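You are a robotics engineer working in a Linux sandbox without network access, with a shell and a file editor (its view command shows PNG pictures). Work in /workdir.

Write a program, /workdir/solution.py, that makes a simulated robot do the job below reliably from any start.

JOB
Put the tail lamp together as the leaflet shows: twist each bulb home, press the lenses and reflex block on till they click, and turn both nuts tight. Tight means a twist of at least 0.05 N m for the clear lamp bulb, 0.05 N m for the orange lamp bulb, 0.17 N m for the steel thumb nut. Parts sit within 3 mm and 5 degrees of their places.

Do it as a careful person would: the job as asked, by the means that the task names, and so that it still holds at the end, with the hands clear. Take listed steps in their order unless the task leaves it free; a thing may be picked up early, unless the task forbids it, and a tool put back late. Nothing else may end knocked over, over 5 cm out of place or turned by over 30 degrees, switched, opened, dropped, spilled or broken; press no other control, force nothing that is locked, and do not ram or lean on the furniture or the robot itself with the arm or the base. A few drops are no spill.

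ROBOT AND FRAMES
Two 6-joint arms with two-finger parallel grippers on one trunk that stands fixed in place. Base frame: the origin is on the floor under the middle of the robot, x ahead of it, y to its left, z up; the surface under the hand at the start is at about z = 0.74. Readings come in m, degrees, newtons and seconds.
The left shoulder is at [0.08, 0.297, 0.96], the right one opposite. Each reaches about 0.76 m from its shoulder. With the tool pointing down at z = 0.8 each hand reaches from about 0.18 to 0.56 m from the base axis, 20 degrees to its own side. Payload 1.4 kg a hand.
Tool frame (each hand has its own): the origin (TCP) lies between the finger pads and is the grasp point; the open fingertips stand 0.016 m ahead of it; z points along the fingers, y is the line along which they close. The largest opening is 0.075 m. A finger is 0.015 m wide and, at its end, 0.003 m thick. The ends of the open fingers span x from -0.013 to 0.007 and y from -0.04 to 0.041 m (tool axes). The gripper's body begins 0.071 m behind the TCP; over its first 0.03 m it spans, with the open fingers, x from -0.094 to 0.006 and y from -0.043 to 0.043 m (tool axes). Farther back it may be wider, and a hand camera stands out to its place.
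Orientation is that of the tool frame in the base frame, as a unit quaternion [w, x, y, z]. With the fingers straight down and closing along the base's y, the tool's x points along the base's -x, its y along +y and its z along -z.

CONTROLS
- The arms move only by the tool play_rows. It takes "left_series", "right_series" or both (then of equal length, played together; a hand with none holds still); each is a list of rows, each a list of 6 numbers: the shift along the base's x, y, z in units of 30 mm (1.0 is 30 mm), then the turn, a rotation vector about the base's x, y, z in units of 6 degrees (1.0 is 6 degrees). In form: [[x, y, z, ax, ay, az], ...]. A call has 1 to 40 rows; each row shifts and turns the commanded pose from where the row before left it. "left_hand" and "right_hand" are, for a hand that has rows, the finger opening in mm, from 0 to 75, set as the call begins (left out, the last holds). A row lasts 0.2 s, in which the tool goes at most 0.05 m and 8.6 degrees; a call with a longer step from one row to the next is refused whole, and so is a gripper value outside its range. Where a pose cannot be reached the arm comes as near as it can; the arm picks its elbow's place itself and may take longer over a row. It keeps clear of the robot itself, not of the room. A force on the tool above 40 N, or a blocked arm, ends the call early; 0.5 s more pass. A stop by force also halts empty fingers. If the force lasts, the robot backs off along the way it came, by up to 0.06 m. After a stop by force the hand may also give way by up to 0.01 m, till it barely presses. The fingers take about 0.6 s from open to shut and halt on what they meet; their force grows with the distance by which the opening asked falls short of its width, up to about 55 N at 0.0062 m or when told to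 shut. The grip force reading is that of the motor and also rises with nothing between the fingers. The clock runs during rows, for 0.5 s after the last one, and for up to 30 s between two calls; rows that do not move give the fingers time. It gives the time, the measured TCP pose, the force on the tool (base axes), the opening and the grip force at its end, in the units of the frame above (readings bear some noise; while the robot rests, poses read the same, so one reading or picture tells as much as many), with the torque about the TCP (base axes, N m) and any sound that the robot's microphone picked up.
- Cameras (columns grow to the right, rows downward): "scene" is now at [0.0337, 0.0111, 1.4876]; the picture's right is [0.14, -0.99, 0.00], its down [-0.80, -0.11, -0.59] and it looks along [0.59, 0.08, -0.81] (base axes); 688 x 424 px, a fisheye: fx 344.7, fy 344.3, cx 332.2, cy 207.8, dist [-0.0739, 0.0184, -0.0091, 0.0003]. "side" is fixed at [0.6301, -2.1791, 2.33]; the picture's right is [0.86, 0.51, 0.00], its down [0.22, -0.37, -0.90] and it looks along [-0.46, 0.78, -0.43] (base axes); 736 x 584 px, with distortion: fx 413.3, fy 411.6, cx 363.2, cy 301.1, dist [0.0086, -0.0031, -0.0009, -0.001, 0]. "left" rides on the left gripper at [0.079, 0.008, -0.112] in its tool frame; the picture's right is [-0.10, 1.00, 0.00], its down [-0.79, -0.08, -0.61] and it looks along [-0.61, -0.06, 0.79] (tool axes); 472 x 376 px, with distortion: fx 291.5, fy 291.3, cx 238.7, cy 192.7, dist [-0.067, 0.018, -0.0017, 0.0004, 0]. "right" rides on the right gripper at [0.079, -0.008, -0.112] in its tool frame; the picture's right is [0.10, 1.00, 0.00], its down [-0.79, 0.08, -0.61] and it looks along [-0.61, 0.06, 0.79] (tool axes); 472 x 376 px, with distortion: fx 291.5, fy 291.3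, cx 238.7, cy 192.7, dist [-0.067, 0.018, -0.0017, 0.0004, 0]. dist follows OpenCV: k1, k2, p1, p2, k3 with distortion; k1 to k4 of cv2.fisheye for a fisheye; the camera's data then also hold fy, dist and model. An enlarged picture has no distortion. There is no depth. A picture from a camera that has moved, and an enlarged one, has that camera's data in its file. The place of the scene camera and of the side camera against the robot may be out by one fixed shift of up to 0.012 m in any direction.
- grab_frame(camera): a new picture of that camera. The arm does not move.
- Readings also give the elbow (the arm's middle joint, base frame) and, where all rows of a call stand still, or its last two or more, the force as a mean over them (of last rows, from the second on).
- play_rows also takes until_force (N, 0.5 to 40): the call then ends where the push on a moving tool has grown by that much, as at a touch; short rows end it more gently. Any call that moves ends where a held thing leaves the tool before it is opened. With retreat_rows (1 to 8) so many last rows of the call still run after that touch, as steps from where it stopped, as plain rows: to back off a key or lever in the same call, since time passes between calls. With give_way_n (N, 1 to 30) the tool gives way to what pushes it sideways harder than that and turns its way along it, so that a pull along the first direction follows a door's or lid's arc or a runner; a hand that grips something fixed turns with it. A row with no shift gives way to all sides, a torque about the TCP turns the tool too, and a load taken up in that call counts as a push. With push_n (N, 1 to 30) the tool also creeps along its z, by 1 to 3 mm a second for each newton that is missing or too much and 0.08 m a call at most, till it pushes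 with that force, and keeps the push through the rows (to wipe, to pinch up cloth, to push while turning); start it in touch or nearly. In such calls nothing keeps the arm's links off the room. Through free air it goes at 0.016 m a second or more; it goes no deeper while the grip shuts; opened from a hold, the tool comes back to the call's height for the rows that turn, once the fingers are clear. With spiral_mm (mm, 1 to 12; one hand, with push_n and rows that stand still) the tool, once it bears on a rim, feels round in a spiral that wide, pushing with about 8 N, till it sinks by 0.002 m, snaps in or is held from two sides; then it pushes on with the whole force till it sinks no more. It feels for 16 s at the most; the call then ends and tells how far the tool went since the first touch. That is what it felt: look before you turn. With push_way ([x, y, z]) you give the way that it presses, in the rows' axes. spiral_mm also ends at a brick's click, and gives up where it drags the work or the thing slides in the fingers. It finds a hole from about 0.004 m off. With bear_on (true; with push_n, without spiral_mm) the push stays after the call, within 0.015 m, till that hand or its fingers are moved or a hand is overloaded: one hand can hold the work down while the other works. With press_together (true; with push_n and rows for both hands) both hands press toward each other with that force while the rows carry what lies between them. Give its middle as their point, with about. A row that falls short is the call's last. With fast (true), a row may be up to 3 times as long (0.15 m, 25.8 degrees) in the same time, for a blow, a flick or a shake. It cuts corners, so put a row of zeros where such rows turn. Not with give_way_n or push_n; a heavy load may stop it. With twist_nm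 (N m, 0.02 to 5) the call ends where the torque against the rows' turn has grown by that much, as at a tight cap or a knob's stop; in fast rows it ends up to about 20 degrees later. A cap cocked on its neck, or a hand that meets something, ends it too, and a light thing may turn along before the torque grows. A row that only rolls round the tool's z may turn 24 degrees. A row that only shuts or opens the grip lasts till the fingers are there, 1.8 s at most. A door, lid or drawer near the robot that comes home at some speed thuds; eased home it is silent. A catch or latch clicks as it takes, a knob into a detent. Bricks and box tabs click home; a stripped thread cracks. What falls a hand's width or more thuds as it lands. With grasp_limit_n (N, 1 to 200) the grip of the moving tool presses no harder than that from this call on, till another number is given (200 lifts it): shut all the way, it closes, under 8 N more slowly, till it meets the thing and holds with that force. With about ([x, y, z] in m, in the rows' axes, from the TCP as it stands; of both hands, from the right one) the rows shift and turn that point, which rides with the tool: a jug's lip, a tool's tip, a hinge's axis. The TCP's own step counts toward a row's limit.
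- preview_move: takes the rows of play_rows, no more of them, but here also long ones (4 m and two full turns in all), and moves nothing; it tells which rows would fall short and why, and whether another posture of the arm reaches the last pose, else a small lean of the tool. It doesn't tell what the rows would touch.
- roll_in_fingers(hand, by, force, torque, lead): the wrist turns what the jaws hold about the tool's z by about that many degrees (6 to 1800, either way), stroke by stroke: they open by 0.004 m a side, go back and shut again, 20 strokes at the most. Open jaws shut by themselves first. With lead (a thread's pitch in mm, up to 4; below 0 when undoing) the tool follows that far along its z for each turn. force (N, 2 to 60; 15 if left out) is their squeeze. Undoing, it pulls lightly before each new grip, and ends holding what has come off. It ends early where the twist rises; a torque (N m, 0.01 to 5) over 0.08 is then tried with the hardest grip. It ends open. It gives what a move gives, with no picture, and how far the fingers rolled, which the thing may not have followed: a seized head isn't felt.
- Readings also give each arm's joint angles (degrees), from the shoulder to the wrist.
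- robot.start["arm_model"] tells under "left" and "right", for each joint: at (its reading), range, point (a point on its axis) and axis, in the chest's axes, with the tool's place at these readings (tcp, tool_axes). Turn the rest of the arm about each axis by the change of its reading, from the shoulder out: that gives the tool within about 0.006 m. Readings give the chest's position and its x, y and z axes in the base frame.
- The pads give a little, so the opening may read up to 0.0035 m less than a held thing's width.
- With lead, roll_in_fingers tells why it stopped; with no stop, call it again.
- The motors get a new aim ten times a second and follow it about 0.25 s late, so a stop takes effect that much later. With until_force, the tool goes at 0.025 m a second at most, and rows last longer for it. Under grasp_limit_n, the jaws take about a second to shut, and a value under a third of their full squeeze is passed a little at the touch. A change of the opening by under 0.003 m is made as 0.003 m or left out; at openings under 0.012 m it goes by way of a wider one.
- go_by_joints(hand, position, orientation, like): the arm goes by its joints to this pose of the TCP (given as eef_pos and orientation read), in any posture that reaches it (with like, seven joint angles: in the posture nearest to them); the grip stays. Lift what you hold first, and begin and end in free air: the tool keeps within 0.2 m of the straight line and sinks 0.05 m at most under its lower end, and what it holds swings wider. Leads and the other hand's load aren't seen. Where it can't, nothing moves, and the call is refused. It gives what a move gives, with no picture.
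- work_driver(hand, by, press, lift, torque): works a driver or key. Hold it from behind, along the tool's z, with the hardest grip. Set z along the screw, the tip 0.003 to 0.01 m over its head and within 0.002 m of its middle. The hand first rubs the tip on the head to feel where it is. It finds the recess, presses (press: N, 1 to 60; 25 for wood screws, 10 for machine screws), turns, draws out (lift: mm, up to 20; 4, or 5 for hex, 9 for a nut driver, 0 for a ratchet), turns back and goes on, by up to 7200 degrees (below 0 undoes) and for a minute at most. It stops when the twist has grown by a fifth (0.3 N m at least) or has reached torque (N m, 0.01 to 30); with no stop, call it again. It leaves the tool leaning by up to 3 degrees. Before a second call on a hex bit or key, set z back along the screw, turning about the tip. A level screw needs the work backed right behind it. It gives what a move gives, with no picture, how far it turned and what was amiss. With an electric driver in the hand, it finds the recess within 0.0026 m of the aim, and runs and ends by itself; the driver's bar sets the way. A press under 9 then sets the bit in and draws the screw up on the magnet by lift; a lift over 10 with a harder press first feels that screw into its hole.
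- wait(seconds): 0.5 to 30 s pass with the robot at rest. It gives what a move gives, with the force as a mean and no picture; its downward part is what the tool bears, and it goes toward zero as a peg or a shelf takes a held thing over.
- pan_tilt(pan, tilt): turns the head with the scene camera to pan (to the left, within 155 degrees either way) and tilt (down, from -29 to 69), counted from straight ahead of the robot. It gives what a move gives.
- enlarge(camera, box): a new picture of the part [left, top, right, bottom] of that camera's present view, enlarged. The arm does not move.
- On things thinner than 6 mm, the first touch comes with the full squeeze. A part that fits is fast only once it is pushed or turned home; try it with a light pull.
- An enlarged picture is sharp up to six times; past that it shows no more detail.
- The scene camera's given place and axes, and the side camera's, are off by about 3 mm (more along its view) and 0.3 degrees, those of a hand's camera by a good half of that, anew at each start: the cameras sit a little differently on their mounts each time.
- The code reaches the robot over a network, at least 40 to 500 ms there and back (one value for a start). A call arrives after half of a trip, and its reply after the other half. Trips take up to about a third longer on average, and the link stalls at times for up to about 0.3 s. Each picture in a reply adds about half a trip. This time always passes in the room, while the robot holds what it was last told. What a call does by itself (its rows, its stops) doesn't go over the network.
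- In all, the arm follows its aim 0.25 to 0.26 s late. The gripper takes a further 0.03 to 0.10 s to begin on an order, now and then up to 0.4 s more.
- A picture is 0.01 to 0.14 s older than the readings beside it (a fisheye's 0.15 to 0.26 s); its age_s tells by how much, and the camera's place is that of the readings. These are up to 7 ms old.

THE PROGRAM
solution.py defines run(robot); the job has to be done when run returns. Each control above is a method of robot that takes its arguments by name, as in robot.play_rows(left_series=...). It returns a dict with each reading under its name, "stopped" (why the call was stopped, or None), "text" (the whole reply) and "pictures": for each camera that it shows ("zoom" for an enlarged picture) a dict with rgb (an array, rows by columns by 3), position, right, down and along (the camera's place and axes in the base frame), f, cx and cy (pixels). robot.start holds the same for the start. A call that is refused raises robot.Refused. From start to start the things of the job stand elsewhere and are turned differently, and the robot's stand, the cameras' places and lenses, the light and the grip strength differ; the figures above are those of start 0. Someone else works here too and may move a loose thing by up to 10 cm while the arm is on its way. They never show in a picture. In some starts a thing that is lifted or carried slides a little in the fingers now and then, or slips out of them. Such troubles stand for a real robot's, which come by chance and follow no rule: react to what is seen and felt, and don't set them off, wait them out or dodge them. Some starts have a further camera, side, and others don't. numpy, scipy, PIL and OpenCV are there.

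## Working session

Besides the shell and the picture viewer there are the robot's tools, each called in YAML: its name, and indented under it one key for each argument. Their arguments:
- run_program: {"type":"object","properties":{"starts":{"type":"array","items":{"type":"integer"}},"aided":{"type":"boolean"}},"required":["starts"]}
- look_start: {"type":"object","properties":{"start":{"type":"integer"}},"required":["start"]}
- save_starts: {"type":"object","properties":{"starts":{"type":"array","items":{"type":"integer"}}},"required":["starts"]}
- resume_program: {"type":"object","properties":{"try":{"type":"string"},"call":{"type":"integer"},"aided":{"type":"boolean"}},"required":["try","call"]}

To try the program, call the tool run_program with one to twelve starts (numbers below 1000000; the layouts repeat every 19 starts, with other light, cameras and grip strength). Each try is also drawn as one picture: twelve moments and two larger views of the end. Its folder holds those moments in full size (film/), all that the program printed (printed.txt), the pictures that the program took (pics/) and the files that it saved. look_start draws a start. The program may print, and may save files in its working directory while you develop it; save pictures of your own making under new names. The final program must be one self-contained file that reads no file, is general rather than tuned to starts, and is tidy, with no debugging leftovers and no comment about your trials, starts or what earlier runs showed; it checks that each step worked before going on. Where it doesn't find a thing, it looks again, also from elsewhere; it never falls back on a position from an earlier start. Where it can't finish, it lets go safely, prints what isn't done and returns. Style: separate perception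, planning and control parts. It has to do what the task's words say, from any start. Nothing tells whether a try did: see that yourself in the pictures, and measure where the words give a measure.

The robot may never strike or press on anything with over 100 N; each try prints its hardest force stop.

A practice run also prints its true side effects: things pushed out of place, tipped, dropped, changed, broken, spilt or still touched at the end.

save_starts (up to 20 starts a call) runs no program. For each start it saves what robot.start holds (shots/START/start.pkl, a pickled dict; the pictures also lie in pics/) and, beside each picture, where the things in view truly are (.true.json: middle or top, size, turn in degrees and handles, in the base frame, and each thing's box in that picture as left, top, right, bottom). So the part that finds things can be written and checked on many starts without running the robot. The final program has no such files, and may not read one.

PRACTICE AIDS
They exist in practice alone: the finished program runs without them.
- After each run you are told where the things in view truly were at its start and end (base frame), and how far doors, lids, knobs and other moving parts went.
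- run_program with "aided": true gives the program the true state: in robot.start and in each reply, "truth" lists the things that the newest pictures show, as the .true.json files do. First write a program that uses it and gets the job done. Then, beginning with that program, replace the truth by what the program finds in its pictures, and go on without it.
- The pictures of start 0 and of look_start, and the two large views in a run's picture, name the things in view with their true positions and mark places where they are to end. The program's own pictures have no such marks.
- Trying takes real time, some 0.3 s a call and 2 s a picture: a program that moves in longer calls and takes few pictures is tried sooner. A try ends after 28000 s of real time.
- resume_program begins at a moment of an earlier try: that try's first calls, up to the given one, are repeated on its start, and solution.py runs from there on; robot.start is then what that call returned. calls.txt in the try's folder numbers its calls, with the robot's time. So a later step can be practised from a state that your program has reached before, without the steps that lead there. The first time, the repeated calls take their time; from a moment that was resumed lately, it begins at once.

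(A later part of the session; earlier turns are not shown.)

```bash
cd /workdir && cat src/k_job.py
```

```text
# =============================================================================
# The job
# =============================================================================

PATIENCE = 30       # attempts in a row that make no further part fast, before giving up
# For parts that are twisted: the opening between strokes, the stroke wanted, and the most that they may need.
TWISTS = {"bulb": (34 * MM, 110 * DEG, 300 * DEG), "nut": (30 * MM, 200 * DEG, 4000 * DEG)}

CLICK_FORCES, NUDGE_FORCES = (15, 22, 28, 34), (10,)
NUDGE_SPOTS = {"reflector": (24, 0), "rim": (165, 20)}      # for parts that only lie in their seats


class Fitter:
    """Works through the leaflet's steps."""

    def __init__(self, robot):
        self.link, self.bench = Link(robot), Bench()
        self.overseer = Overseer(self.link, self.bench)
        self.hands = [Hand(self.link, self.bench, side) for side in SIDES]
        self.arms = [hand.arm for hand in self.hands]
        self.uncalibrated, self.troubled = list(self.hands), []
        self.planner = Planner(self.bench, self.arms)
        self.fetches = 0        # moves begun since one last came off

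    def undone(self):
        return [seat for seat in self.bench.seats if not seat.fast]

    def work(self):
        fewest, idle = len(self.undone()), 0
        while self.undone() and idle < PATIENCE:
            self.attempt(self.advance)
            if self.link.has_heard("pop"):      # a catch has let go, and it could be any of them
                for seat in self.bench.seats:
                    seat.fast &= not seat.clicked and seat.kind != "nut"
            idle = 0 if len(self.undone()) < fewest else idle + 1
            fewest = min(fewest, len(self.undone()))

    def leave(self):
        """Lets go of everything and takes the hands clear."""
        for hand in self.troubled:
            self.attempt(hand.withdraw)
        for hand in self.hands:
            self.attempt(hand.park)

    def attempt(self, action):
        try:
            action()
        except Mishap as mishap:
            print(f"Mishap: {mishap}.")
            self.troubled = [hand for hand in self.hands if not hand.parked]

    def advance(self):
        """Does the next thing that there is to do."""
        step = next(step for step in self.bench.steps if self.undone()[0] in step)
        filled = [seat for seat in step if seat.thing and not seat.fast]
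        if self.troubled:
            self.recover()
        elif not self.bench.plate:
            self.park()
            self.overseer.look_anew()
            if not self.bench.plate:
                raise Mishap("the back plate is not to be seen")
        elif self.uncalibrated:
            self.hand_of(self.uncalibrated[-1].arm).calibrate()
            self.uncalibrated.pop()
        elif filled and filled[0].failures > 1:
            self.reseat(filled[0])
        elif filled:
            self.fasten(filled[0])
        else:
            self.fetch([seat for seat in step if not seat.thing])

    def recover(self):
        """Takes a hand away from where something went amiss, and sees how things stand."""
        self.troubled.pop().withdraw()
        if self.bench.plate and not self.troubled:
            self.take_stock()

    def take_stock(self):
        self.park()
        self.overseer.take_stock()

    def park(self):
        for hand in self.hands:
            hand.park()

    def hand_of(self, arm):
        """The hand of an arm, with the other one out of its way."""
        hand, other = sorted(self.hands, key=lambda hand: hand.arm is not arm)
        other.park()
        return hand

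    def fetch(self, seats):
        """Makes one move towards filling one of these seats."""
        self.fetches += 1
        if self.fetches % 4 == 0:
            self.seek(seats[0].kind)
        self.take_stock()
        move = self.planner.prepare() or self.planner.next_move(seats)
        if move is None:
            self.overseer.look_anew()
            raise Mishap(f"no part for the {seats[0].name} is in sight and in reach")
        if isinstance(move, Drag):
            self.hand_of(move.arm).drag(move)
        else:
            self.make_hop(move)
        self.fetches = 0

    def seek(self, kind):
        """Looks for the loose parts of a kind afresh, with the hands' cameras."""
        for part in self.bench.parts:
            if part.kind == kind:
                self.bench.forget(part)
        for arm in self.arms:
            self.hand_of(arm).scout(kind)

    def make_hop(self, hop):
        hand = self.hand_of(hop.arm)
        self.planner.shunned.append(hop.thing.frame @ hop.take)
        hand.pick(hop)
        self.planner.shunned[-1] = hop.place @ hop.leave
        if hop.seat is None:
            hand.put_down([hop.place])
        else:
            hand.insert(hop.seat)
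        if hop.seat in self.bench.seats:
            hop.seat.thing = hop.thing
            hand.check_seated(hop.seat, hop.seat.levels.rest)
            hop.seat.fast = hop.seat.kind in NUDGE_SPOTS
        self.planner.shunned.pop()

    def reseat(self, seat):
        """Takes a part that will not go home and seats it anew; if it cannot be taken, it is sought elsewhere."""
        seat.failures += 1
        if hop := seat.failures < 5 and self.planner.route(seat.thing, seats=[seat]):
            self.make_hop(hop)
        else:
            self.bench.forget(seat.thing)

    def fasten(self, seat):
        if seat.kind in TWISTS:
            self.twist_home(seat)
        elif seat.kind in NUDGE_SPOTS:
            self.nudge_home(seat)
        else:
            self.press_home(seat)
        seat.fast, seat.failures = True, 0

    def twist_home(self, seat):
        opening, wanted, most = TWISTS[seat.kind]
        stroke = plan_stroke(self.bench, self.arms, seat, opening, wanted)
        if stroke is None:
            raise Mishap(f"there is no room to turn the {seat.name}")
        hand = self.hand_of(stroke.arm)
        if not hand.twist(seat, stroke, most):
            seat.failures += 1
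            raise Mishap(f"the {seat.name} does not get tight")
        hand.check_seated(seat, seat.levels.home)

    def press(self, seat, spot, forces):
        """Presses on a spot of a seated part's top; gives the hand that did it."""
        thing = seat.thing
        point = carry(thing.frame, np.r_[np.multiply(spot, MM), thing.shape.corners[:, 2].max()])
        plan = plan_press(self.bench, self.arms, thing, point)
        if plan is None:
            raise Mishap(f"there is no room to press the {seat.name}")
        hand = self.hand_of(plan[0])
        seat.clicked |= hand.press(plan[1], forces)
        return hand

    def press_home(self, seat):
        self.press(seat, (0, 0), CLICK_FORCES)
        if not seat.clicked:
            seat.failures += 1
            raise Mishap(f"the {seat.name} does not click")
        seat.thing.frame = self.bench.place_of(seat, seat.levels.home)

    def nudge_home(self, seat):
        for side in (-1, 1):
            hand = self.press(seat, np.multiply(NUDGE_SPOTS[seat.kind], side), NUDGE_FORCES)
        seat.failures += 1
        hand.check_seated(seat, seat.levels.home)


def run(robot):
    fitter = Fitter(robot)
    fitter.work()
    fitter.leave()
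    undone = ", ".join(seat.name for seat in fitter.undone())
    print(f"Not done: {undone}." if undone else "The tail lamp is put together.")
```

```bash
cd /workdir && cat src/j_skills.py src/h_arm.py
```

```text
# =============================================================================
# Control: what one hand does, guided by its camera
# =============================================================================

GRIP_FORCE = {"reflector": 45, "bulb": 45, "lens": 45, "block": 45, "nut": 200, "rim": 200, "plate": 200}
TIGHT_LAG = {"bulb": 1.7 * DEG, "nut": 2.8 * DEG}       # the wrist gives by a degree for 0.125 N m
THREAD_LEAD = 1 * MM / (360 * DEG)
DRAG_FORCE = 4.0
MOUTH_TRIES = 1.7 * MM * np.array([0 * EX, 0 * EX, -EX, EX, EY, -EY])
STIR_FORCE = {"reflector": 2.0, "bulb": 1.2, "lens": 2.0, "block": 2.0, "nut": 1.4, "rim": 2.0}
# Poses from which a hand overlooks its side of the table: bearing, reach, height, lean, and turn aside.
LOOKOUTS = ((20, 0.26, 0.98, 0, 0), (20, 0.40, 0.95, 15, 0), (15, 0.52, 0.93, 30, 0), (8, 0.48, 0.93, 25, -65),
            (-20, 0.52, 0.93, 30, 0), (-35, 0.40, 0.95, 15, 0), (-35, 0.27, 0.98, 0, 0))


class Hand:
    """An arm with its camera. Each skill checks its outcome and raises a Mishap if that is amiss."""

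    def __init__(self, link, bench, side):
        self.link, self.bench = link, bench
        self.arm = Arm(link, side)
        self.eye = HandEye(link, bench, self.arm)
        self.parked = False

    def travel(self, goal, opening=None):
        path = plan_path(self.bench, self.arm, goal, max(opening or 0, self.arm.opening))
        if path is None:
            raise Mishap(f"the {self.arm.side} hand has no free way")
        self.parked = False
        self.arm.follow(path, opening=opening)
        self.arm.check_unhindered()

    def approach(self, goal, opening=None, focus=None):
        self.travel(goal, opening)
        if focus and len(LIES[focus.kind]) > 1:
            self.eye.check_lie(focus)
        self.eye.check_surroundings(focus)

    def outstretched(self, bearing, reach, height, lean=0.0, aside=0.0):
        """A pose of the tool at some bearing and reach from the arm's root."""
        place = self.arm.kinematics.root * [1, 1, 0] + turn(EZ * bearing) @ [reach, 0, height]
        return leaning(place, bearing + aside, lean)

    def park(self):
        """Takes the arm out of the way of the other one and of the scene camera."""
        if not self.parked:
            self.travel(self.outstretched(88 * DEG * self.arm.mirror, 0.26, 0.98))
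            self.parked = True

    def calibrate(self):
        """Learns where the camera and the tool truly are, from a few looks at the plate."""
        plate, mounted = self.bench.plate, False
        way = plate.position - self.arm.kinematics.root
        for reach, height, lean, aside in ((0.42, 0.93, 15, 0), (0.47, 0.89, 25, 25), (0.44, 0.88, 15, -25)):
            self.travel(self.outstretched(np.arctan2(way[1], way[0]), reach, height, lean * DEG, aside * DEG), WIDEST)
            mounted = mounted or self.eye.learn_mount()
            self.eye.locate(plate)

    def scout(self, kind):
        """Looks over the table from one place after another, as long as a thing of some kind is missing."""
        outward = self.arm.mirror * DEG
        for bearing, reach, height, lean, aside in LOOKOUTS:
            if kind in dict(self.bench.missing()):
                self.travel(self.outstretched(bearing * outward, reach, height, lean * DEG, aside * outward), WIDEST)
                self.eye.look_for_missing()

    def close_in(self, focus, local, heights, tolerance, spot=PAD):
        """Comes down by these heights over a pose in the focus' frame till a spot of the tool is right above it."""
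        arm = self.arm
        for height in heights:
            goal, tool = shifted(focus.frame @ local, EZ * height), arm.tool
            miss = carry(goal, spot) - carry(tool, spot)
            aligned = np.linalg.norm(difference(goal, tool)[1]) < 0.8 * DEG
            if aligned and np.linalg.norm(miss[:2]) < tolerance and abs(miss[2]) < 1.5 * MM + height / 20:
                return
            if arm.solve(goal)[1] < -5 * DEG:
                raise Mishap(f"the {focus.kind} is out of the {arm.side} hand's reach")
            arm.creep(shifted(tool, miss) if aligned else goal)
            arm.check_unhindered()
            self.eye.locate(focus)

    def pick(self, hop):
        arm, thing = self.arm, hop.thing
        focus = self.bench.plate if thing in self.bench.fitted else thing
        take = inverse(focus.frame) @ thing.frame @ hop.take
        self.approach(shifted(focus.frame @ take, EZ * 50 * MM), hop.opening, focus)
        self.close_in(focus, take, np.array([28, 26, 24]) * MM, 2 * MM)
        focus.doubt = 0.2 * MM      # from farther down, its heading shows less well
        self.close_in(focus, take, np.array([1, 0, 0]) * MM, 1.2 * MM)
        if np.linalg.norm(difference(focus.frame @ take, arm.tool)[0]) > 8 * MM:
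            raise Mishap(f"the fingers do not get to the {thing.kind}")
        arm.set_fingers(0, GRIP_FORCE[thing.kind])
        if abs(arm.opening + 1 * MM - hop.grasp.width) > 3 * MM:
            arm.set_fingers(hop.opening)
            raise Mishap(f"the fingers missed the {thing.kind}")
        grip = inverse(arm.tool) @ thing.frame
        arm.held, arm.grip = thing, shifted(grip, -EY * carry(grip @ hop.take, PAD)[1])
        self.bench.unseat(thing)
        thing.scouted = False
        arm.rise(25 * MM)
        self.eye.inspect()

    def let_go(self, opening, frame):
        """Leaves the held part, which is then taken to lie at a frame."""
        arm, thing = self.arm, self.arm.held
        thing.frame, thing.doubt, arm.held = frame, 3 * MM, None
        arm.follow([arm.tool], pause=0)     # takes the strain out of the joints
        arm.set_fingers(opening)
        arm.rise(40 * MM)

    def put_down(self, places):
        arm = self.arm
        frame, opening = self._plan_leave(places)
        goal = frame @ inverse(arm.grip)
        self.approach(shifted(goal, EZ * 60 * MM))
        self.bench.hazards.append(frame[:3, 3])     # in case that the way down is blocked
        arm.follow(straight(arm.tool, shifted(goal, EZ * 15 * MM), 9 * MM))
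        arm.creep(shifted(goal, -EZ * 1.5 * MM))
        self.bench.hazards.pop()
        self.let_go(opening, settled(arm.held.at(frame)))

    def _plan_leave(self, places):
        plan = plan_leave(self.bench, self.arm, places)
        if plan is None:
            raise Mishap(f"the {self.arm.held.kind} cannot be brought to its place with this grip")
        return plan

    def insert(self, seat):
        """Brings the held part down into a seat and leaves it there."""
        arm, thing, base, levels = self.arm, self.arm.held, self.bench.first(seat.base), seat.levels
        frame, opening = self._plan_leave([self.bench.place_of(seat)])
        local = shifted(inverse(base.frame) @ frame, -EZ * levels.release)
        self.travel(shifted(base.frame @ local @ inverse(arm.grip), EZ * levels.entry))
        self.eye.locate(base)
        self.eye.inspect()
        self.close_in(base, local @ inverse(arm.grip), [levels.entry - 3 * MM], 3 * MM, arm.grip[:3, 3])
        for mouth in levels.mouths:
            self._pass_mouth(base, shifted(local, EZ * mouth))
        self._lower(base, shifted(local, EZ * levels.release))
        self.let_go(opening, shifted(base.frame @ local, EZ * levels.rest))

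    def _miss(self, base, local):
        """How far the held part's foot is from a pose in the base's frame."""
        return (self.arm.tool @ self.arm.grip - base.frame @ local)[:3, 3]

    def _pass_mouth(self, base, local):
        """Lines the held part up just above a mouth and works it in; failing that, a little to each side."""
        arm = self.arm

        def inside():
            self.eye.locate(base)
            self.eye.inspect()
            miss = self._miss(base, local)
            return miss[2] < -2.6 * MM and np.linalg.norm(miss[:2]) < 4.5 * MM

        for aside in MOUTH_TRIES:
            aim = shifted(local, turn(EZ * (heading(arm.tool) - heading(base.frame))) @ aside)
            self.close_in(base, aim @ inverse(arm.grip), np.array([5, 3.5, 2.5, 2]) * MM, 1 * MM, arm.grip[:3, 3])
            arm.creep(shifted(arm.tool, -self._miss(base, aim) - EZ * 5.5 * MM), 3 * MM)
            if inside():
                return
            self._stir(base, aim, 3.5 * MM)
            if inside():
                return
            arm.rise(10 * MM)
            self.eye.locate(base)
        raise Mishap(f"the {arm.held.kind} does not go into its seat")

    def _lower(self, base, local):
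        """Takes the held part on down to a pose in the base's frame, and works it loose where it sticks."""
        arm = self.arm
        for push, enough in np.array([(2, 1.8), (6, 1.8), (7, 1.8), (12, 4), (20, 4)]) * MM:
            if (height := self._miss(base, local)[2]) < enough:
                break
            if push > 6 * MM:
                self._stir(base, shifted(local, EZ * height), min(height - 1 * MM, 3.5 * MM))
            goal = shifted(base.frame @ local, np.r_[self._miss(base, local)[:2] / 2, -push])
            arm.follow(straight(arm.tool, goal @ inverse(arm.grip), 4 * MM))
            self.eye.locate(base)
        *aside, height = self._miss(base, local)
        if height > 4 * MM or np.linalg.norm(aside) > 6 * MM:
            raise Mishap(f"the {arm.held.kind} does not go down into its seat")

    def _stir(self, base, local, depth):
        """Bears lightly on a mouth, twisting and feeling round in growing circles, till the part sinks or slides."""
        arm, foot = self.arm, base.frame @ local
        angles, twist = np.arange(10) * np.pi / 4, min(2 * MM / arm.held.shape.radius, 2.5 * DEG)
        for aside in np.geomspace(0.45, STIR_FORCE[arm.held.kind], 6):
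            tools = np.array([turned(foot, EZ * twist * np.sin(0.55 * angle)) for angle in angles]) @ inverse(arm.grip)
            forces = aside * np.column_stack([np.cos(angles), np.sin(angles), 0 * angles]) - (1.7 + aside) * EZ
            arm.push(tools, arm.grip[:3, 3], forces, pause=0)
            miss = self._miss(base, local)
            if miss[2] < -depth or np.linalg.norm(miss[:2]) > 4 * MM:
                break
            angles += 10 * np.pi / 4
        else:
            arm.push(foot @ inverse(arm.grip), arm.grip[:3, 3], np.outer([3.5, 4.5, 5], -EZ))
        arm.push(foot @ inverse(arm.grip), arm.grip[:3, 3], np.outer([2], -EZ), pause=0)

    def withdraw(self):
        """Gets clear of the work after a mishap, and puts down what is held."""
        arm = self.arm
        if not arm.held and arm.squeezing:
            arm.set_fingers(arm.opening + 6 * MM)
        if arm.tool[2, 3] < TABLE + 0.1:
            arm.rise(40 * MM)
        arm.restate()
        if arm.held:
            self.put_down(free_places(self.bench, arm.held) or [arm.held.frame])

    def check_seated(self, seat, height):
        """Makes sure that the part in a seat stands straight, and no higher than this."""
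        thing, plate = seat.thing, self.bench.plate
        local = inverse(plate.frame) @ thing.frame
        try:
            self.eye.locate(thing, spread(np.array([0.7, 0.7, 3]) * MM, np.array([2, 2, 0.5]) * DEG))
            seen = inverse(plate.frame) @ thing.frame
        finally:
            thing.frame = plate.frame @ local
        if seen[2, 3] > height + 3 * MM or angle_between(seen[:3, 2], EZ) > 8 * DEG:
            raise Mishap(f"the {seat.name} does not sit as it should")

    def drag(self, drag):
        """Bears on a part with a fingertip and draws it along the table."""
        arm, thing = self.arm, drag.thing
        self.approach(shifted(thing.frame @ drag.take, EZ * 35 * MM), WIDEST, thing)
        self.close_in(thing, drag.take, np.array([10, 6, 5]) * MM, 2 * MM, drag.spot)
        start, bearing = thing.frame @ drag.take, -DRAG_FORCE * EZ
        path = straight(start, shifted(start, drag.pull), 4 * MM)
        arm.push(start, drag.spot, np.outer([0, 0.4, 0.7, 1], bearing), pause=0)
        self.bench.forget(thing)
        arm.push(np.array(path), drag.spot, [bearing + 0.5 * DRAG_FORCE * unit(drag.pull)] * len(path))
        arm.push(arm.tool, drag.spot, np.outer([0.7, 0.3, 0], bearing), pause=0)
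        arm.rise(35 * MM)

    def press(self, tool, strengths):
        """Presses ever harder with the shut fingers at this pose; tells whether something clicked."""
        arm, plate = self.arm, self.bench.plate
        local = inverse(plate.frame) @ tool
        self.approach(shifted(tool, EZ * 25 * MM), 0.0, plate)
        self.close_in(plate, local, np.array([6, 4]) * MM, 2 * MM, FINGERTIP)
        arm.creep(shifted(plate.frame @ local, -EZ * 3 * MM), 4 * MM)
        for forces in itertools.pairwise((1, *strengths)):
            arm.push(arm.tool, FINGERTIP, np.outer(np.linspace(*forces, 5)[1:], -EZ), pause=3)
            if clicked := self.link.has_heard("snap"):
                break
        arm.push(arm.tool, FINGERTIP, np.outer([10, 5, 2, 0], -EZ))
        arm.rise(30 * MM)
        return clicked

    def twist(self, seat, stroke, most):
        """Turns a seated part clockwise, stroke by stroke; tells whether it got tight."""
        arm, thing, plate = self.arm, seat.thing, self.bench.plate

        def arc(start, end, lift=0.0):
            bearings = np.linspace(start, end, int(abs(end - start) / (7.5 * DEG)) + 2)[1:]
            return [shifted(twisting_tool(thing, bearing, stroke.lean), EZ * lift) for bearing in bearings]

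        self.approach(arc(stroke.start, stroke.start, 40 * MM)[0], stroke.opening, plate)
        self.close_in(plate, inverse(plate.frame) @ arc(stroke.start, stroke.start)[0], [22 * MM, 20 * MM], 1.5 * MM)
        tight, gripped, total = False, True, 0.0
        while gripped and not tight and total < most:
            if total:
                arm.follow(arc(stroke.end, stroke.start, 2 * MM))
                self.eye.locate(plate)
            self.close_in(plate, inverse(plate.frame) @ arc(stroke.start, stroke.start)[0], [1 * MM] * 2, 2 * MM)
            arm.creep(arc(stroke.start, stroke.start)[0])
            arm.set_fingers(0, GRIP_FORCE[thing.kind])
            if gripped := arm.opening > 15 * MM:
                room = thing.position[2] - TABLE - seat.levels.home
                tight, angle = self._stroke(arc, stroke, TIGHT_LAG[thing.kind], warily=room < 0.1 * MM)
                total += max(angle, 5 * DEG)
                thing.frame = shifted(thing.frame, -EZ * (room if tight else min(room, THREAD_LEAD * angle)))
            arm.set_fingers(stroke.opening)
        arm.rise(35 * MM)
        return tight

    def _stroke(self, arc, stroke, tight_lag, warily):
        """Turns the gripped part freely, and by small steps where it resists. Tells if it is tight, and the angle."""
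        arm, bearing, small_steps = self.arm, stroke.start, 8 * warily
        while bearing > stroke.end + 1e-6:
            if small_steps:
                goal = max(bearing - 2.5 * DEG, stroke.end)
                arm.follow(arc(bearing, goal, -1 * MM), pause=2)
                bearing, small_steps = goal, small_steps - 1
            elif arm.follow(arc(bearing, stroke.end, -1 * MM), twist_nm=0.12):
                bearing, small_steps = bearing + wrap(heading(arm.tool) + np.pi - bearing), 8
            else:
                bearing = stroke.end
            if arm.lag > tight_lag:
                return True, stroke.start - bearing
        return False, stroke.start - bearing
# =============================================================================
# Control: the arms
# =============================================================================


class Mishap(Exception):
    """A step that went otherwise than planned."""


class Link:
    """The line to the robot: keeps the newest readings and what has been heard."""

    def __init__(self, robot):
        self.robot, self.readings, self.heard = robot, dict(robot.start), ""

    def call(self, name, **arguments):
        try:
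            reply = getattr(self.robot, name)(**arguments)
        except self.robot.Refused as refusal:
            raise Mishap(f"{name} was refused: {refusal}") from refusal
        self.readings.update(reply)
        self.heard += str(reply.get("heard", ""))
        return reply

    def has_heard(self, sound):
        """Whether there was such a sound since this was last asked."""
        heard, self.heard = sound in self.heard, self.heard.replace(sound, "")
        return heard


class Calibration:
    """Kalman filter for the way from an arm's readings to where its tool truly is.

    Its state: an offset for each joint, the sag of four joints under their load, the place of the
    arm's root, and a rest that holds only near the posture in which it was seen."""

    REST = np.r_[[0.7 * MM] * 3, [0.2 * DEG] * 3]
    PLAY = 0.8 * MM
    MASSES = (1.2, 0.8, 0.4, 0.8)       # at the elbow, the two wrist joints and in the gripper

    def __init__(self, kinematics):
        self.kinematics = kinematics
        self.state = np.r_[np.zeros(6), np.array([0.05, 0.02, 0.35, 0.05]) * DEG, np.zeros(12)]
        self.covariance = np.diag(np.r_[np.array([0.7, 1.0, 1.0, 2.0, 2.0, 2.0]) * DEG,
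                                        np.array([0.04, 0.05, 0.3, 0.3]) * DEG,
                                        [6 * MM] * 2, 3 * MM, [0.3 * DEG] * 3, self.REST] ** 2)
        self.seen_at = np.zeros(6)

    def loads(self, joints):
        tool, points, axes = self.kinematics.chain(joints)
        masses = zip(self.MASSES, (points[2], points[3], points[4], points[5] + 0.07 * tool[:3, 2]), (2, 3, 4, 6))
        moments = sum(mass * (place - points) * (np.arange(6) < count)[:, None] for mass, place, count in masses)
        return np.sum(axes * np.cross(moments, -9.8 * EZ), axis=1)[1:5]

    def offsets(self, joints):
        return self.state[:6] + np.r_[0, self.state[6:10] * self.loads(joints), 0]

    def nearness(self, joints):
        return np.exp(-np.linalg.norm(joints - self.seen_at) / (60 * DEG))

    @property
    def root(self):
        return small_motion(self.state[10:16], self.kinematics.root)

    def true_pose(self, read):
        joints = self.kinematics.solve(read)[0]
        tool = self.root @ self.kinematics.forward(joints + self.offsets(joints))
        return small_motion(self.state[16:] * self.nearness(joints), tool[:3, 3]) @ tool

    def read_pose(self, tool):
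        joints = self.kinematics.solve(inverse(self.root) @ tool)[0]
        rest = self.state[16:] * self.nearness(joints - self.offsets(joints))
        joints = self.kinematics.solve(inverse(self.root) @ small_motion(-rest, tool[:3, 3]) @ tool)[0]
        return self.kinematics.forward(joints - self.offsets(joints - self.offsets(joints)))

    def _sensitivity(self, joints):
        """Moves the filter's rest to this posture; gives the tool's shift and turn for a change of state."""
        keep = np.r_[np.ones(16), np.full(6, 0.97 * self.nearness(joints))]
        self.state = self.state * np.r_[np.ones(16), np.full(6, self.nearness(joints))]
        self.covariance = (self.covariance * np.outer(keep, keep)
                           + np.diag(np.r_[np.zeros(16), self.REST ** 2] * (1 - keep ** 2)))
        self.seen_at = joints
        true = joints + self.offsets(joints)
        jacobian, root = self.kinematics.jacobian(true), np.eye(6)
        root[:3, 3:] = np.cross(np.eye(3), self.kinematics.forward(true)[:3, 3] - self.kinematics.root).T
        return np.hstack([jacobian, jacobian[:, 1:5] * self.loads(joints), root, np.eye(6)])

    def doubt(self, read):
        """Covariance of the true pose about the TCP, after a move."""
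        self.covariance[16:19, 16:19] += np.eye(3) * self.PLAY ** 2
        sensitivity = self._sensitivity(self.kinematics.solve(read)[0])
        return sensitivity @ self.covariance @ sensitivity.T

    def learn(self, read, seen, information):
        """Takes in that the tool was seen at this pose."""
        for final in (False, True):
            sensitivity = self._sensitivity(self.kinematics.solve(read)[0])
            doubt = sensitivity @ self.covariance @ sensitivity.T
            gain = self.covariance @ sensitivity.T @ np.linalg.inv(doubt)
            self.state = self.state + gain @ np.concatenate(difference(seen, self.true_pose(read)))
            if final:
                left = np.linalg.inv(np.linalg.inv(doubt) + information)
                self.covariance = self.covariance - gain @ (doubt - left) @ gain.T


class Arm:
    """One arm: what it reads, where it truly is, and its plain moves."""

    SLACK = np.array([0.25, 0.42, 0.15, 0.12, 0.18, 0.16]) * DEG     # by which friction makes the joints trail
    BACKLASH = np.array([0.15, 0, 0, 0, 0, 0]) * DEG
    STIFFNESS = np.array([80.0, 80, 80, 10, 10, 10])                 # N m a radian

    def __init__(self, link, side):
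        self.link, self.side = link, side
        self.kinematics = Kinematics(side)
        self.mirror = self.kinematics.mirror
        self.calibration = Calibration(self.kinematics)
        self.command = self.measured                        # the pose last sent
        self.aim = self.kinematics.solve(self.command)[0]   # the joints that were meant by it
        self.squeezing = False
        self.held, self.grip = None, None                   # the thing in the fingers, and its pose in tool axes

    def reading(self, name):
        return self.link.readings[f"{self.side}_{name}"]

    @property
    def measured(self):
        w, x, y, z = self.reading("orientation")
        return pose(self.reading("eef_pos"), Rotation.from_quat([x, y, z, w]).as_matrix())

    @property
    def joints(self):
        """The joints by the motors' readings, less the gears' backlash."""
        motors = self.kinematics.solve(self.measured)[0]
        return np.clip(self.aim, motors - self.BACKLASH, motors + self.BACKLASH)

    @property
    def read(self):
        return self.kinematics.forward(self.joints)

    @property
    def tool(self):
        return self.calibration.true_pose(self.read)

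    @property
    def opening(self):
        return self.reading("opening")

    @property
    def lag(self):
        """By how much the hand stays behind its aim in a clockwise turn."""
        return difference(self.read, self.kinematics.forward(self.aim))[1][2]

    def solve(self, tools):
        """Joints and their room for true poses."""
        offsets = self.calibration.offsets(np.array([0, 45, 70, 45, 0, 0]) * DEG)
        return self.kinematics.solve(inverse(self.calibration.root) @ tools, offsets)

    def nearest_joints(self, tool):
        return self.kinematics.within_limits(self.solve(tool)[0], -5 * DEG)

    def forward(self, joints):
        return self.calibration.root @ self.kinematics.forward(joints)

    def screens(self):
        """The parts of the robot that this hand's camera sees."""
        tool = self.tool
        return [Thing("hand", FINGERS[side], tool @ pose(EY * side * self.opening / 2), 1.2 * MM)
                for side in (-1, 1)] + [Thing("hand", PALM, tool, 2 * MM), CHEST]

    def _exerting(self, joints, spot, force):
        """What the soft joints have to be told so that, standing thus, a spot of the tool exerts a force."""
        wrench = np.r_[force, np.cross(self.kinematics.forward(joints)[:3, :3] @ spot, force)]
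        return joints + wrench @ self.kinematics.jacobian(joints) / self.STIFFNESS

    def _braced(self, joints):
        """The same for bearing the held thing; only the plate is heavy enough to matter."""
        if self.held and self.held.kind == "plate":
            joints = self._exerting(joints, self.grip[:3, 3], PLATE_WEIGHT * EZ)
        return self.kinematics.within_limits(joints, 0.5 * DEG)

    def drive(self, aims, opening=None, pause=1, **options):
        """Leads the joints through these readings, a row each. Tells whether a twist ended the move."""
        rows = []
        for aim in aims:
            aim = self.kinematics.within_limits(aim, 0.5 * DEG)
            slack = self.SLACK * np.clip((aim - self.aim) / (0.02 * DEG), -1, 1)
            command = self.kinematics.forward(self._braced(aim) + slack)
            shift, angle = difference(command, self.command)
            count = int(max(np.linalg.norm(shift) / 0.049, np.linalg.norm(angle) / (8.5 * DEG))) + 1
            rows += [(np.r_[shift / 0.03, angle / (6 * DEG)] / count).tolist()] * count
            self.command, self.aim = command, aim
        rows += [[0.0] * 6] * pause
        if opening is not None:
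            options[f"{self.side}_hand"] = float(np.clip(opening, 0, WIDEST) / MM)
        for first in range(0, len(rows), 40):
            before = self.opening
            reply = self.link.call("play_rows", **{f"{self.side}_series": rows[first:first + 40]}, **options)
            trouble = reply["stopped"] or ("a pose is out of reach" if aims and "out of reach" in reply["text"] else "")
            if self.held and ("left the tool" in trouble or self.opening < min(before / 2, 8 * MM)):
                trouble, self.held = f"the {self.held.kind} slipped out of the fingers", None
            if trouble:
                self.command, self.aim = self.measured, self.kinematics.solve(self.measured)[0]
                if "torque grew" in trouble:
                    return True
                raise Mishap(trouble)
        return False

    def detour(self, tool, opening):
        """How far a true pose has to be moved forward to clear the robot's chest, by its readings too."""
        skin = laden_skin(self, opening)
        return max(depth_in_chest(carry(frame, skin)) for frame in (tool, self.calibration.read_pose(tool)))

    def follow(self, tools, trim=False, **options):
        """Leads the tool through true poses; with trim, its present miss is made up for."""
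        shift, angle = np.multiply(difference(self.kinematics.forward(self.aim), self.read), trim)
        reads = [turned(shifted(self.calibration.read_pose(tool), shift + EX * self.detour(tool, self.opening)), angle)
                 for tool in tools]
        return self.drive([self.kinematics.solve(read)[0] for read in reads], **options)

    def check_unhindered(self):
        """Makes sure that nothing keeps the hand beside or above its aim."""
        x, y, z = difference(self.read, self.kinematics.forward(self.aim))[0]
        if np.linalg.norm([x, y, max(z, 0)]) > 18 * MM:
            raise Mishap(f"something is in the {self.side} hand's way")

    def restate(self):
        """Tells the robot the commanded pose outright, since the rows lose track of it in a stop."""
        x, y, z, w = Rotation.from_matrix(self.command[:3, :3]).as_quat().tolist()
        with contextlib.suppress(Mishap):
            self.link.call("go_by_joints", hand=self.side, position=self.command[:3, 3].tolist(),
                           orientation=[w, x, y, z], like=list(self.reading("joint angles")))

    def creep(self, goal, stride=6 * MM):
        """A short, straight and exact move."""
        self.follow(straight(self.tool, goal, stride), trim=True)

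    def rise(self, height):
        self.follow(straight(self.tool, shifted(self.tool, EZ * height), 10 * MM), pause=0)

    def set_fingers(self, opening, force=200):
        self.squeezing = opening == 0
        self.drive([], opening, pause=2, grasp_limit_n=force)

    def push(self, tools, spot, forces, pause=1):
        """With the tool stopped at a pose, or led through poses, exerts these forces, a row each, with a spot of it."""
        self.drive([self._exerting(self.kinematics.solve(self.calibration.read_pose(tool))[0], spot, force)
                    for tool, force in zip(np.broadcast_to(tools, (len(forces), 4, 4)), forces)], pause=pause)
```

```bash
cd /workdir && cat src/i_eyes.py
```

```text
# =============================================================================
# Control: looking
# =============================================================================

FEW_POINTS = 20     # a thing with fewer edge points in sight counts as hidden


def camera_frame(picture):
    left, _, right = np.linalg.svd(np.stack([picture["right"], picture["down"], picture["along"]], axis=1))
    return pose(picture["position"], left @ right)


def search(bench, finder, least=SURE):
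    """Adds to the bench those missing things that a finder finds, and gives them."""
    found = []
    for kind, colour in bench.missing():
        seats = bench.free_holes() if kind == "bulb" else []
        if thing := finder.find(kind, colour, [bench.place_of(seat) for seat in seats], least):
            for things in (bench.things, finder.known, found):
                things.append(thing)
    return found


class Camera:
    """Takes pictures without distortion."""

    def __init__(self, link, name):
        picture = link.readings["pictures"][name]
        self.link, self.name, self.frame = link, name, camera_frame(picture)
        self.size = np.array(picture["rgb"].shape[1::-1])
        self.focal, self.centre = picture["f"], np.array([picture["cx"], picture["cy"]])
        self.fisheye, self.bulge = picture.get("model") == "fisheye", picture.get("dist", [0.0])[0]

    def view(self, frame, point=None, width=None):
        """The whole picture, or a part of it, so many pixels wide, around a point."""
        corner, size = np.zeros(2), self.size
        if point is not None:
            local = carry(inverse(frame), point)
            slope = np.hypot(*local[:2]) / local[2]
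            slope = np.arctan(slope) if self.fisheye else slope
            pixel = self.centre + self.focal * slope * (1 + self.bulge * slope ** 2) * unit(local[:2])
            size = np.minimum(width * (np.ones(2) if self.fisheye else self.size / self.size[0]), self.size)
            corner = np.clip(pixel - size / 2, 0, self.size - size)
        box = np.r_[corner, corner + size].astype(int).tolist()
        return View(self.link.call("enlarge", camera=self.name, box=box)["pictures"]["zoom"], frame)


class Overseer:
    """Keeps track of the things on the table with the scene camera. The arms have to be out of its way."""

    RANGE = np.array([(0.12, -0.85), (1.0, 0.75)])
    COARSE = (300, [(0.52, 0.3), (0.52, -0.3)])
    FINE = (190, [(0.74, 0.54), (0.7, 0.17), (0.7, -0.17), (0.74, -0.54),
                  (0.38, 0.46), (0.38, 0.14), (0.38, -0.14), (0.38, -0.46)])
    GAZES = ((0, 60), (25, 50), (-25, 50))

    def __init__(self, link, bench):
        self.link, self.bench, self.camera = link, bench, Camera(link, "scene")
        self.gazes = 0

    def view(self, point, width):
        return self.camera.view(self.camera.frame, point, width)

    def _views(self, width, spots):
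        return [self.view((x, y, TABLE), width) for x, y in spots]

    def _finder(self, views):
        chart, bench = Chart(views, *self.RANGE), self.bench
        if not bench.plate:
            bench.table = chart.table_outline()
            if bench.table is None:
                raise Mishap("the table is not to be seen")
            bench.leaflet = chart.leaflet_outline(bench.table)
        return Finder(chart, bench.table, bench.leaflet, bench.things)

    def look_anew(self):
        """Turns the head another way, finds out how high the camera truly is, and takes stock."""
        pan, tilt = self.GAZES[self.gazes % len(self.GAZES)]
        self.gazes += 1
        self.link.call("pan_tilt", pan=pan, tilt=tilt)
        self.link.call("wait", seconds=0.5)
        self.camera.frame = camera_frame(self.link.call("grab_frame", camera="scene")["pictures"]["scene"])
        views = self._views(*self.FINE)
        finder = self._finder(views)
        if not self.bench.things:
            search(self.bench, finder)
        if self.bench.things:
            eye = Leeway(self.bench.things, finder.chart.eye, spread(10 * MM, 0.3 * DEG))
            slides = [sliding(group, 4 * MM, 1 * DEG) for group in self.bench.groups]
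            align(finder.chart, self.bench.things, [], [eye, *slides])
            self.camera.frame = inverse(eye.motion) @ self.camera.frame
            for slide in slides:
                slide.apply()
        for view in views:
            view.frame = self.camera.frame
        self._verify(self._finder(views))
        search(self.bench, self._finder(views))

    def take_stock(self):
        """Makes sure of the known things' places, and looks for those that are missing."""
        if self.bench.missing() or self._doubtful(self._finder(self._views(*self.COARSE))):
            finder = self._finder(self._views(*self.FINE))
            self._verify(finder)
            search(self.bench, finder)
        self.bench.hazards.clear()

    def _doubtful(self, finder):
        doubtful = [group[0] for group in self.bench.groups if finder.confirm(group) < SURE]
        for thing in self.bench.things:
            thing.doubt = thing.doubt if thing in doubtful else 1 * MM
        return doubtful

    def _verify(self, finder):
        for thing in self._doubtful(finder):
            if thing is self.bench.plate:
                self._follow_lamp(finder)
            elif thing in self.bench.parts and not thing.scouted:
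                self.bench.forget(thing)
        finder.known = list(self.bench.things)

    def _follow_lamp(self, finder):
        finder.known = self.bench.loose
        plate = finder.find("plate", "grey", least=0) or self.bench.plate
        moved = [thing.at(plate.frame @ inverse(self.bench.plate.frame) @ thing.frame) for thing in self.bench.lamp]
        if finder.confirm(moved) > SURE:
            for thing, there in zip(self.bench.lamp, moved):
                thing.frame = there.frame


class HandEye:
    """Finds out with a hand's camera where the hand is among the things, and how it holds a part."""

    def __init__(self, link, bench, arm):
        self.bench, self.arm, self.camera = bench, arm, Camera(link, arm.side)
        self.mount = inverse(arm.read) @ self.camera.frame

    def view(self, point=None, width=None):
        return self.camera.view(self.arm.tool @ self.mount, point, width)

    def learn_mount(self):
        """Corrects the camera's place on the hand by the wide open fingers; tells whether they showed well."""
        view, tool = self.view(), self.arm.tool
        fingers = Thing("hand", OPEN_FINGERS, tool)
        leeway = Leeway([fingers], view.eye, spread(2 * MM, 0.2 * DEG))
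        support = align(view, [fingers], [], [leeway]).support()
        if support > 0.7:
            self.mount = inverse(tool) @ inverse(leeway.motion) @ view.frame
        return support > 0.85

    def look_for_missing(self):
        """Searches the stretch of table that lies before this camera."""
        bench, view = self.bench, self.view()
        chart = Chart([view], view.eye[:2] - 0.42, view.eye[:2] + 0.42)
        finder = Finder(chart, bench.table, bench.leaflet, bench.things + self.arm.screens())
        for thing in search(bench, finder, SURE_NEAR):
            thing.doubt, thing.scouted = 6 * MM, True

    def _fit(self, view, focus, freedom, doubt, stray):
        """Fits all that may show, with the hand's pose in some doubt and the focus astray by about so much."""
        arm = self.arm
        groups = sorted((group for group in self.bench.groups
                         if arm.held not in group and (focus in group or any(map(view.may_show, group)))),
                        key=lambda group: focus not in group)
        things = [thing for group in groups for thing in group]
        doubts = [max(group[0].doubt, stray * (focus in group)) for group in groups]
        leeways = [sliding(group, max(shift, 1 * MM), 1.5 * shift / group[0].shape.radius)
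                   for group, shift in zip(groups, doubts)]
        if freedom is not None:
            leeways.insert(0, Leeway([focus], focus.position, freedom))
        leeways.insert(0, Leeway(things, arm.tool[:3, 3], doubt))
        screens = arm.screens() + ([replace(arm.held, frame=arm.tool @ arm.grip, swell=2 * MM)] if arm.held else [])
        return align(view, things, screens, leeways, searches=2), leeways

    def locate(self, focus, freedom=None):
        """Brings the hand's pose and the things' places into agreement with a picture.

        The focus has to show; freedom is a covariance by which it may lie otherwise than its group."""
        arm, view, sought, tries = self.arm, self.view(), self.bench.whole(focus), []
        doubt = arm.calibration.doubt(arm.read)
        for scale, shift, stray in ((2, 1.2, 0), (6, 3, 0), (1, 0.3, 0), (2, 1.2, 5), (16, 7, 7)):
            fit, leeways = self._fit(view, focus, freedom, scale * doubt + spread(shift * MM, 0.1 * shift * DEG),
                                     stray * MM)
            shown = fit.support(sought if fit.sought(sought) > FEW_POINTS else None)
            merit = fit.support() + 0.3 * shown - 0.004 * (shift + stray)
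            tries.append((merit, min(fit.support(), shown), fit, leeways))
            if min(fit.support(), shown + 0.1) > 0.75:
                break
        _, support, fit, (eye, *leeways) = max(tries, key=lambda found: found[0])
        if support < 0.45:
            if focus in self.bench.parts:
                self.bench.forget(focus)
            raise Mishap(f"the {focus.kind} does not show where it should be")
        information = np.linalg.inv(np.linalg.inv(fit.information / 6 + np.eye(6)) + spread(0.3 * MM, 0.2 * DEG))
        arm.calibration.learn(arm.read, inverse(eye.motion) @ arm.tool, information)
        for leeway in reversed(leeways):
            leeway.apply()
        return fit

    def check_surroundings(self, focus=None):
        """Locates the focus, if any, and makes sure that no loose part in view has been moved."""
        fit = self.locate(focus) if focus else self._fit(self.view(), None, None, spread(4 * MM, 0.5 * DEG), 0)[0]
        whole = self.bench.whole(focus)
        if focus and not focus.questioned and fit.sought(whole) > FEW_POINTS and fit.support(whole) < 0.65:
            focus.questioned = True
            raise Mishap(f"the {focus.kind} may have been moved")
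        for part in self.bench.parts:
            if not part.questioned and fit.sought([part]) > 1.5 * FEW_POINTS and fit.support([part]) < 0.2:
                part.questioned = True
                self.bench.hazards.append(part.middle)
                raise Mishap(f"a {part.kind} nearby may have been moved")

    def check_lie(self, thing):
        """Makes sure from close by that a part on the table lies on the side that it was taken to lie on."""
        view, screens = self.view(thing.middle, 130), self.arm.screens()
        screens += [other for other in self.bench.things if other is not thing]
        scores = {}
        for rotation in [thing.frame[:3, :3]] + [rotation for lie in LIES[thing.kind] for rotation in turns_of(*lie)]:
            other = thing.at(resting(thing.shape, rotation, thing.middle))
            leeway = Leeway([other], other.middle, spread(3 * MM, [0, 0, 6 * DEG]))
            scores[other] = align(view, [other], screens, [leeway]).support() + 0.03 * (not scores)
            leeway.apply()
        best = max(scores, key=scores.get)
        if scores[best] > 0.6 and angle_between(best.frame[:3, 2], thing.frame[:3, 2]) > 20 * DEG:
            thing.frame, thing.doubt = settled(best), 3 * MM
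            raise Mishap(f"the {thing.kind} lies otherwise than it seemed to")

    def inspect(self):
        """Measures how the held part sits in the fingers."""
        arm, tool = self.arm, self.arm.tool
        part = arm.held.at(tool @ arm.grip)
        view, tries = self.view(part.middle, 80 + 5 * part.shape.radius / MM), []
        screens = arm.screens() + [thing for thing in self.bench.fitted if thing.kind in ("lens", "block")]
        play = 2.0 if SYMMETRY[part.kind] > 4 else 0.5
        for scale, slid, distrust in ((0.4, 0, 0.0), (1, 0, 0.05), (3, 0, 0.12), (7, 0, 0.2),
                                      (2, 0.2, 0.16), (2, 0.4, 0.18)):
            guess = part.at(shifted(part.frame, -EZ * slid * np.ptp(part.corners[:, 2])))
            leeway = Leeway([guess], carry(tool, PAD), spread(np.array([2, 0.7, 2]) * scale * MM,
                                                              np.array([play, 4, play]) * scale * DEG, tool[:3, :3]))
            fit = align(view, [guess], screens, [leeway])
            if not tries and fit.sought() < 2 * FEW_POINTS:
                return
            tries.append((fit.support() - distrust, leeway.motion @ guess.frame))
            if tries[-1][0] > 0.76:
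                break
        support, frame = max(tries, key=lambda found: found[0])
        if support < 0.42:
            raise Mishap(f"the {part.kind} does not sit in the fingers as it should")
        arm.grip = inverse(tool) @ frame
```

```bash
cd /workdir && W=200 dev/lg 056:300020 1225 1275 '.' | head -120; ls runs/056_start300020 runs/056_start300020/film | head -40
```

```text
1226 stroke (False, 76) lag -0.5 op 19.2 [-0.07, -0.03, 0.07]
1229 locate l plate x1 sup 0.79/0.75 n344 [0.8 1. -0.4] [0.1 -0. 0.1] slide [-0.3 -0.1 0. 0.1] 
1231 locate l plate x1 sup 0.80/0.77 n323 [-0.8 -0.7 0.5] [0. 0.1 -0.] slide [-0.3 -0.1 0. -0.] 
1231 close_in -> [-1.7 -0. -0.1] [-0.1 0.2 -0.6]
1234 stroke (False, 76) lag -0.7 op 20.4 [0.04, 0.0, 0.0]
1237 locate l plate x1 sup 0.78/0.73 n349 [1. 1.1 0.1] [0. 0. -0.1] slide [-0.8 -0.2 0. 0.3] 
1239 locate l plate x1 sup 0.79/0.75 n326 [-0.8 -1.5 0.3] [-0.1 -0.1 -0.2] slide [-0.3 0. 0. 0.1] 
1241 locate l plate x1 sup 0.79/0.75 n344 [0. 1.6 -0.1] [-0. 0. 0.2] slide [-0.1 -0. 0. -0.1] 
1241 close_in -> [2.8 0.5 0.8] [-0. 0.3 -0.]
1244 stroke (False, 76) lag -0.5 op 20.7 [0.03, 0.08, 0.05]
1247 locate l plate x1 sup 0.83/0.79 n333 [1.2 0.7 0.8] [0. 0.2 -0.1] slide [-0.9 -0.2 0. 0.2] 
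1249 locate l plate x1 sup 0.82/0.79 n336 [-0.2 0.4 -0.] [0. -0.1 -0.] slide [-0.1 0.2 0. 0.1] 
1251 locate l plate x1 sup 0.81/0.79 n338 [-0.2 0.3 -0.] [0. 0. 0.] slide [-0.1 0.2 0. -0.] 
1251 close_in -> [1.4 0.9 -0.4] [0.3 1.3 0.2]
1254 stroke (False, 76) lag -0.7 op 19.6 [0.01, 0.0, 0.04]
1257 locate l plate x1 sup 0.80/0.76 n317 [1.9 -0.4 0.5] [0.1 0.1 -0.1] slide [-1.2 0.2 0. 0.3] 
1258 close_in -> [-0.2 0.2 -1.7] [-0.3 1.9 0.1]
1258 MISHAP something is in the left hand's way
1271 FORGET grey nut [521.1 352.1 748.]
1271 take_stock calls 10 missing [] head [28.8 -1.6 1480.3] real 2164 cpu 221
1271 TWIST left left nut lean 35 -36..-100
1273 locate l plate x1 sup 0.84/0.82 n296 [0.4 -1.6 -1.3] [-0.2 0. -0.] slide [0.1 0.3 0. 0.2] 
1275 locate l plate x1 sup 0.80/0.78 n278 [-0.3 -0.8 -0.1] [0.1 0.1 0.] slide [0.1 -0.1 0. -0.3] 
runs/056_start300020:
cal.txt
calls.txt
film
film.png
log.txt
pics
printed.txt
solution.py
st

runs/056_start300020/film:
00_0s.png
01_59s.png
02_127s.png
03_203s.png
04_340s.png
05_544s.png
06_887s.png
07_1135s.png
08_1404s.png
09_1739s.png
10_2141s.png
11_2541s.png
```

```bash
cd /workdir && grep -n "def plan_stroke" -A48 src/g_plan.py; grep -n "def depth_in_chest" -A14 src/*.py; grep -n "CHEST" src/*.py | head
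```

```text
385:def plan_stroke(bench, arms, seat, opening, wanted):
386-    """The best stroke for twisting the part in a seat home; it need not be longer than wanted."""
387-    terrain, step = Terrain(bench, [seat.thing]), 4 * DEG
388-    thing = seat.thing.at(bench.place_of(seat, seat.levels.home))
389-    bearings, strokes = np.arange(-np.pi, np.pi, step), []
390-    for arm, lean in itertools.product(arms, np.arange(0, 46, 5) * DEG):
391-        tools = np.array([twisting_tool(thing, bearing, lean) for bearing in bearings])
392-        reach = reach_cost(arm, tools)
393-        tools[:, 2, 3] += 3 * MM
394-        costs = reach + terrain.crowding(tools, opening, arm.mirror)
395-        for index in np.flatnonzero(np.isfinite(costs)):        # a detour would drag the lamp along
396-            costs[index] += arm.detour(shifted(tools[index], -EX * 10 * MM), opening) / MM
397-        for count in range(6, int(wanted / step) + 2):
398-            worst = ndimage.maximum_filter1d(costs, count, mode="constant", cval=np.inf, origin=-(count // 2))
399-            first = worst.argmin()
400-            cost = worst[first] + 3 * wanted / ((count - 1) * step) + abs(lean - 14 * DEG)
401-            strokes.append(Stroke(cost, arm, opening, lean, bearings[first] + (count - 1) * step, bearings[first]))
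402-    return min((stroke for stroke in strokes if np.isfinite(stroke.cost)), key=lambda s: s.cost, default=None)
403-
404-
405-def plan_press(bench, arms, thing, point):
406-    """The arm and pose for pressing down on a point of a part with shut fingers."""
407-    terrain, options = Terrain(bench, [thing]), []
408-    tools = np.array([leaning(point, bearing * DEG, lean * DEG, FINGERTIP)
409-                      for bearing in range(-120, 121, 10) for lean in range(5, 46, 5)])
410-    for arm in arms:
411-        lever = np.linalg.norm((tools[:, :3, :3] @ [0.044, 0, 0.25])[:, :2], axis=1)
412-        costs = reach_cost(arm, tools) + terrain.crowding(tools, 0.0, arm.mirror) + 20 * lever
413-        options.append((costs.min(), arm, tools[costs.argmin()]))
414-    cost, arm, tool = min(options, key=lambda option: option[0])
415-    return (arm, tool) if np.isfinite(cost) else None
src/f_bench.py:205:def depth_in_chest(points):
src/f_bench.py-206-    """How far some points have to move forward to be clear of the shelf that bears the arms."""
src/f_bench.py-207-    x, y, z = np.moveaxis(points, -1, 0)
src/f_bench.py-208-    depths = np.min([CHEST_FRONT - x, 0.45 - np.abs(y), 2 * (0.885 - z), 2 * (z - 0.78)], axis=0)
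src/f_bench.py-209-    return np.clip(depths.max(-1), 0, 0.03)
src/f_bench.py-210-
src/f_bench.py-211-
src/f_bench.py-212-def clears_table(tools, opening, mirror):
src/f_bench.py-213-    """For each pose of the hand, whether all of it keeps its margin above the table."""
src/f_bench.py-214-    skin, levels = hand_skin(opening, mirror)
src/f_bench.py-215-    outer = ConvexHull(skin).vertices
src/f_bench.py-216-    return (tools[:, 2, :3] @ skin[outer].T + tools[:, 2, 3:] > TABLE + (1 + 2.5 * levels[outer]) * MM).all(1)
src/c_parts.py:146:CHEST = Thing("chest", bare_shape(box_corners((-200, 170), (-430, 430), (0, 130))), pose(EZ * TABLE))
src/c_parts.py:147:CHEST_FRONT, CHEST_MARGIN = 0.172, np.array([15, 0, 15]) * MM
src/e_survey.py:236:        screens = [thing for thing in [CHEST, *self.known] if thing not in group]
src/e_survey.py:252:            in_view = max(np.mean(~CHEST.hides(self.chart.eye, points, 0)), 0.4)
src/f_bench.py:167:        cost = np.where(free, 200 * depth_in_chest(points - CHEST_MARGIN), np.inf)
src/f_bench.py:208:    depths = np.min([CHEST_FRONT - x, 0.45 - np.abs(y), 2 * (0.885 - z), 2 * (z - 0.78)], axis=0)
src/g_plan.py:93:    free = ((terrain.headroom(points, level) > 0) & (points[..., 0] > CHEST_FRONT)).all(1)
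src/g_plan.py:362:                and not depth_in_chest(points - CHEST_MARGIN).any())
src/h_arm.py:169:                for side in (-1, 1)] + [Thing("hand", PALM, tool, 2 * MM), CHEST]
```

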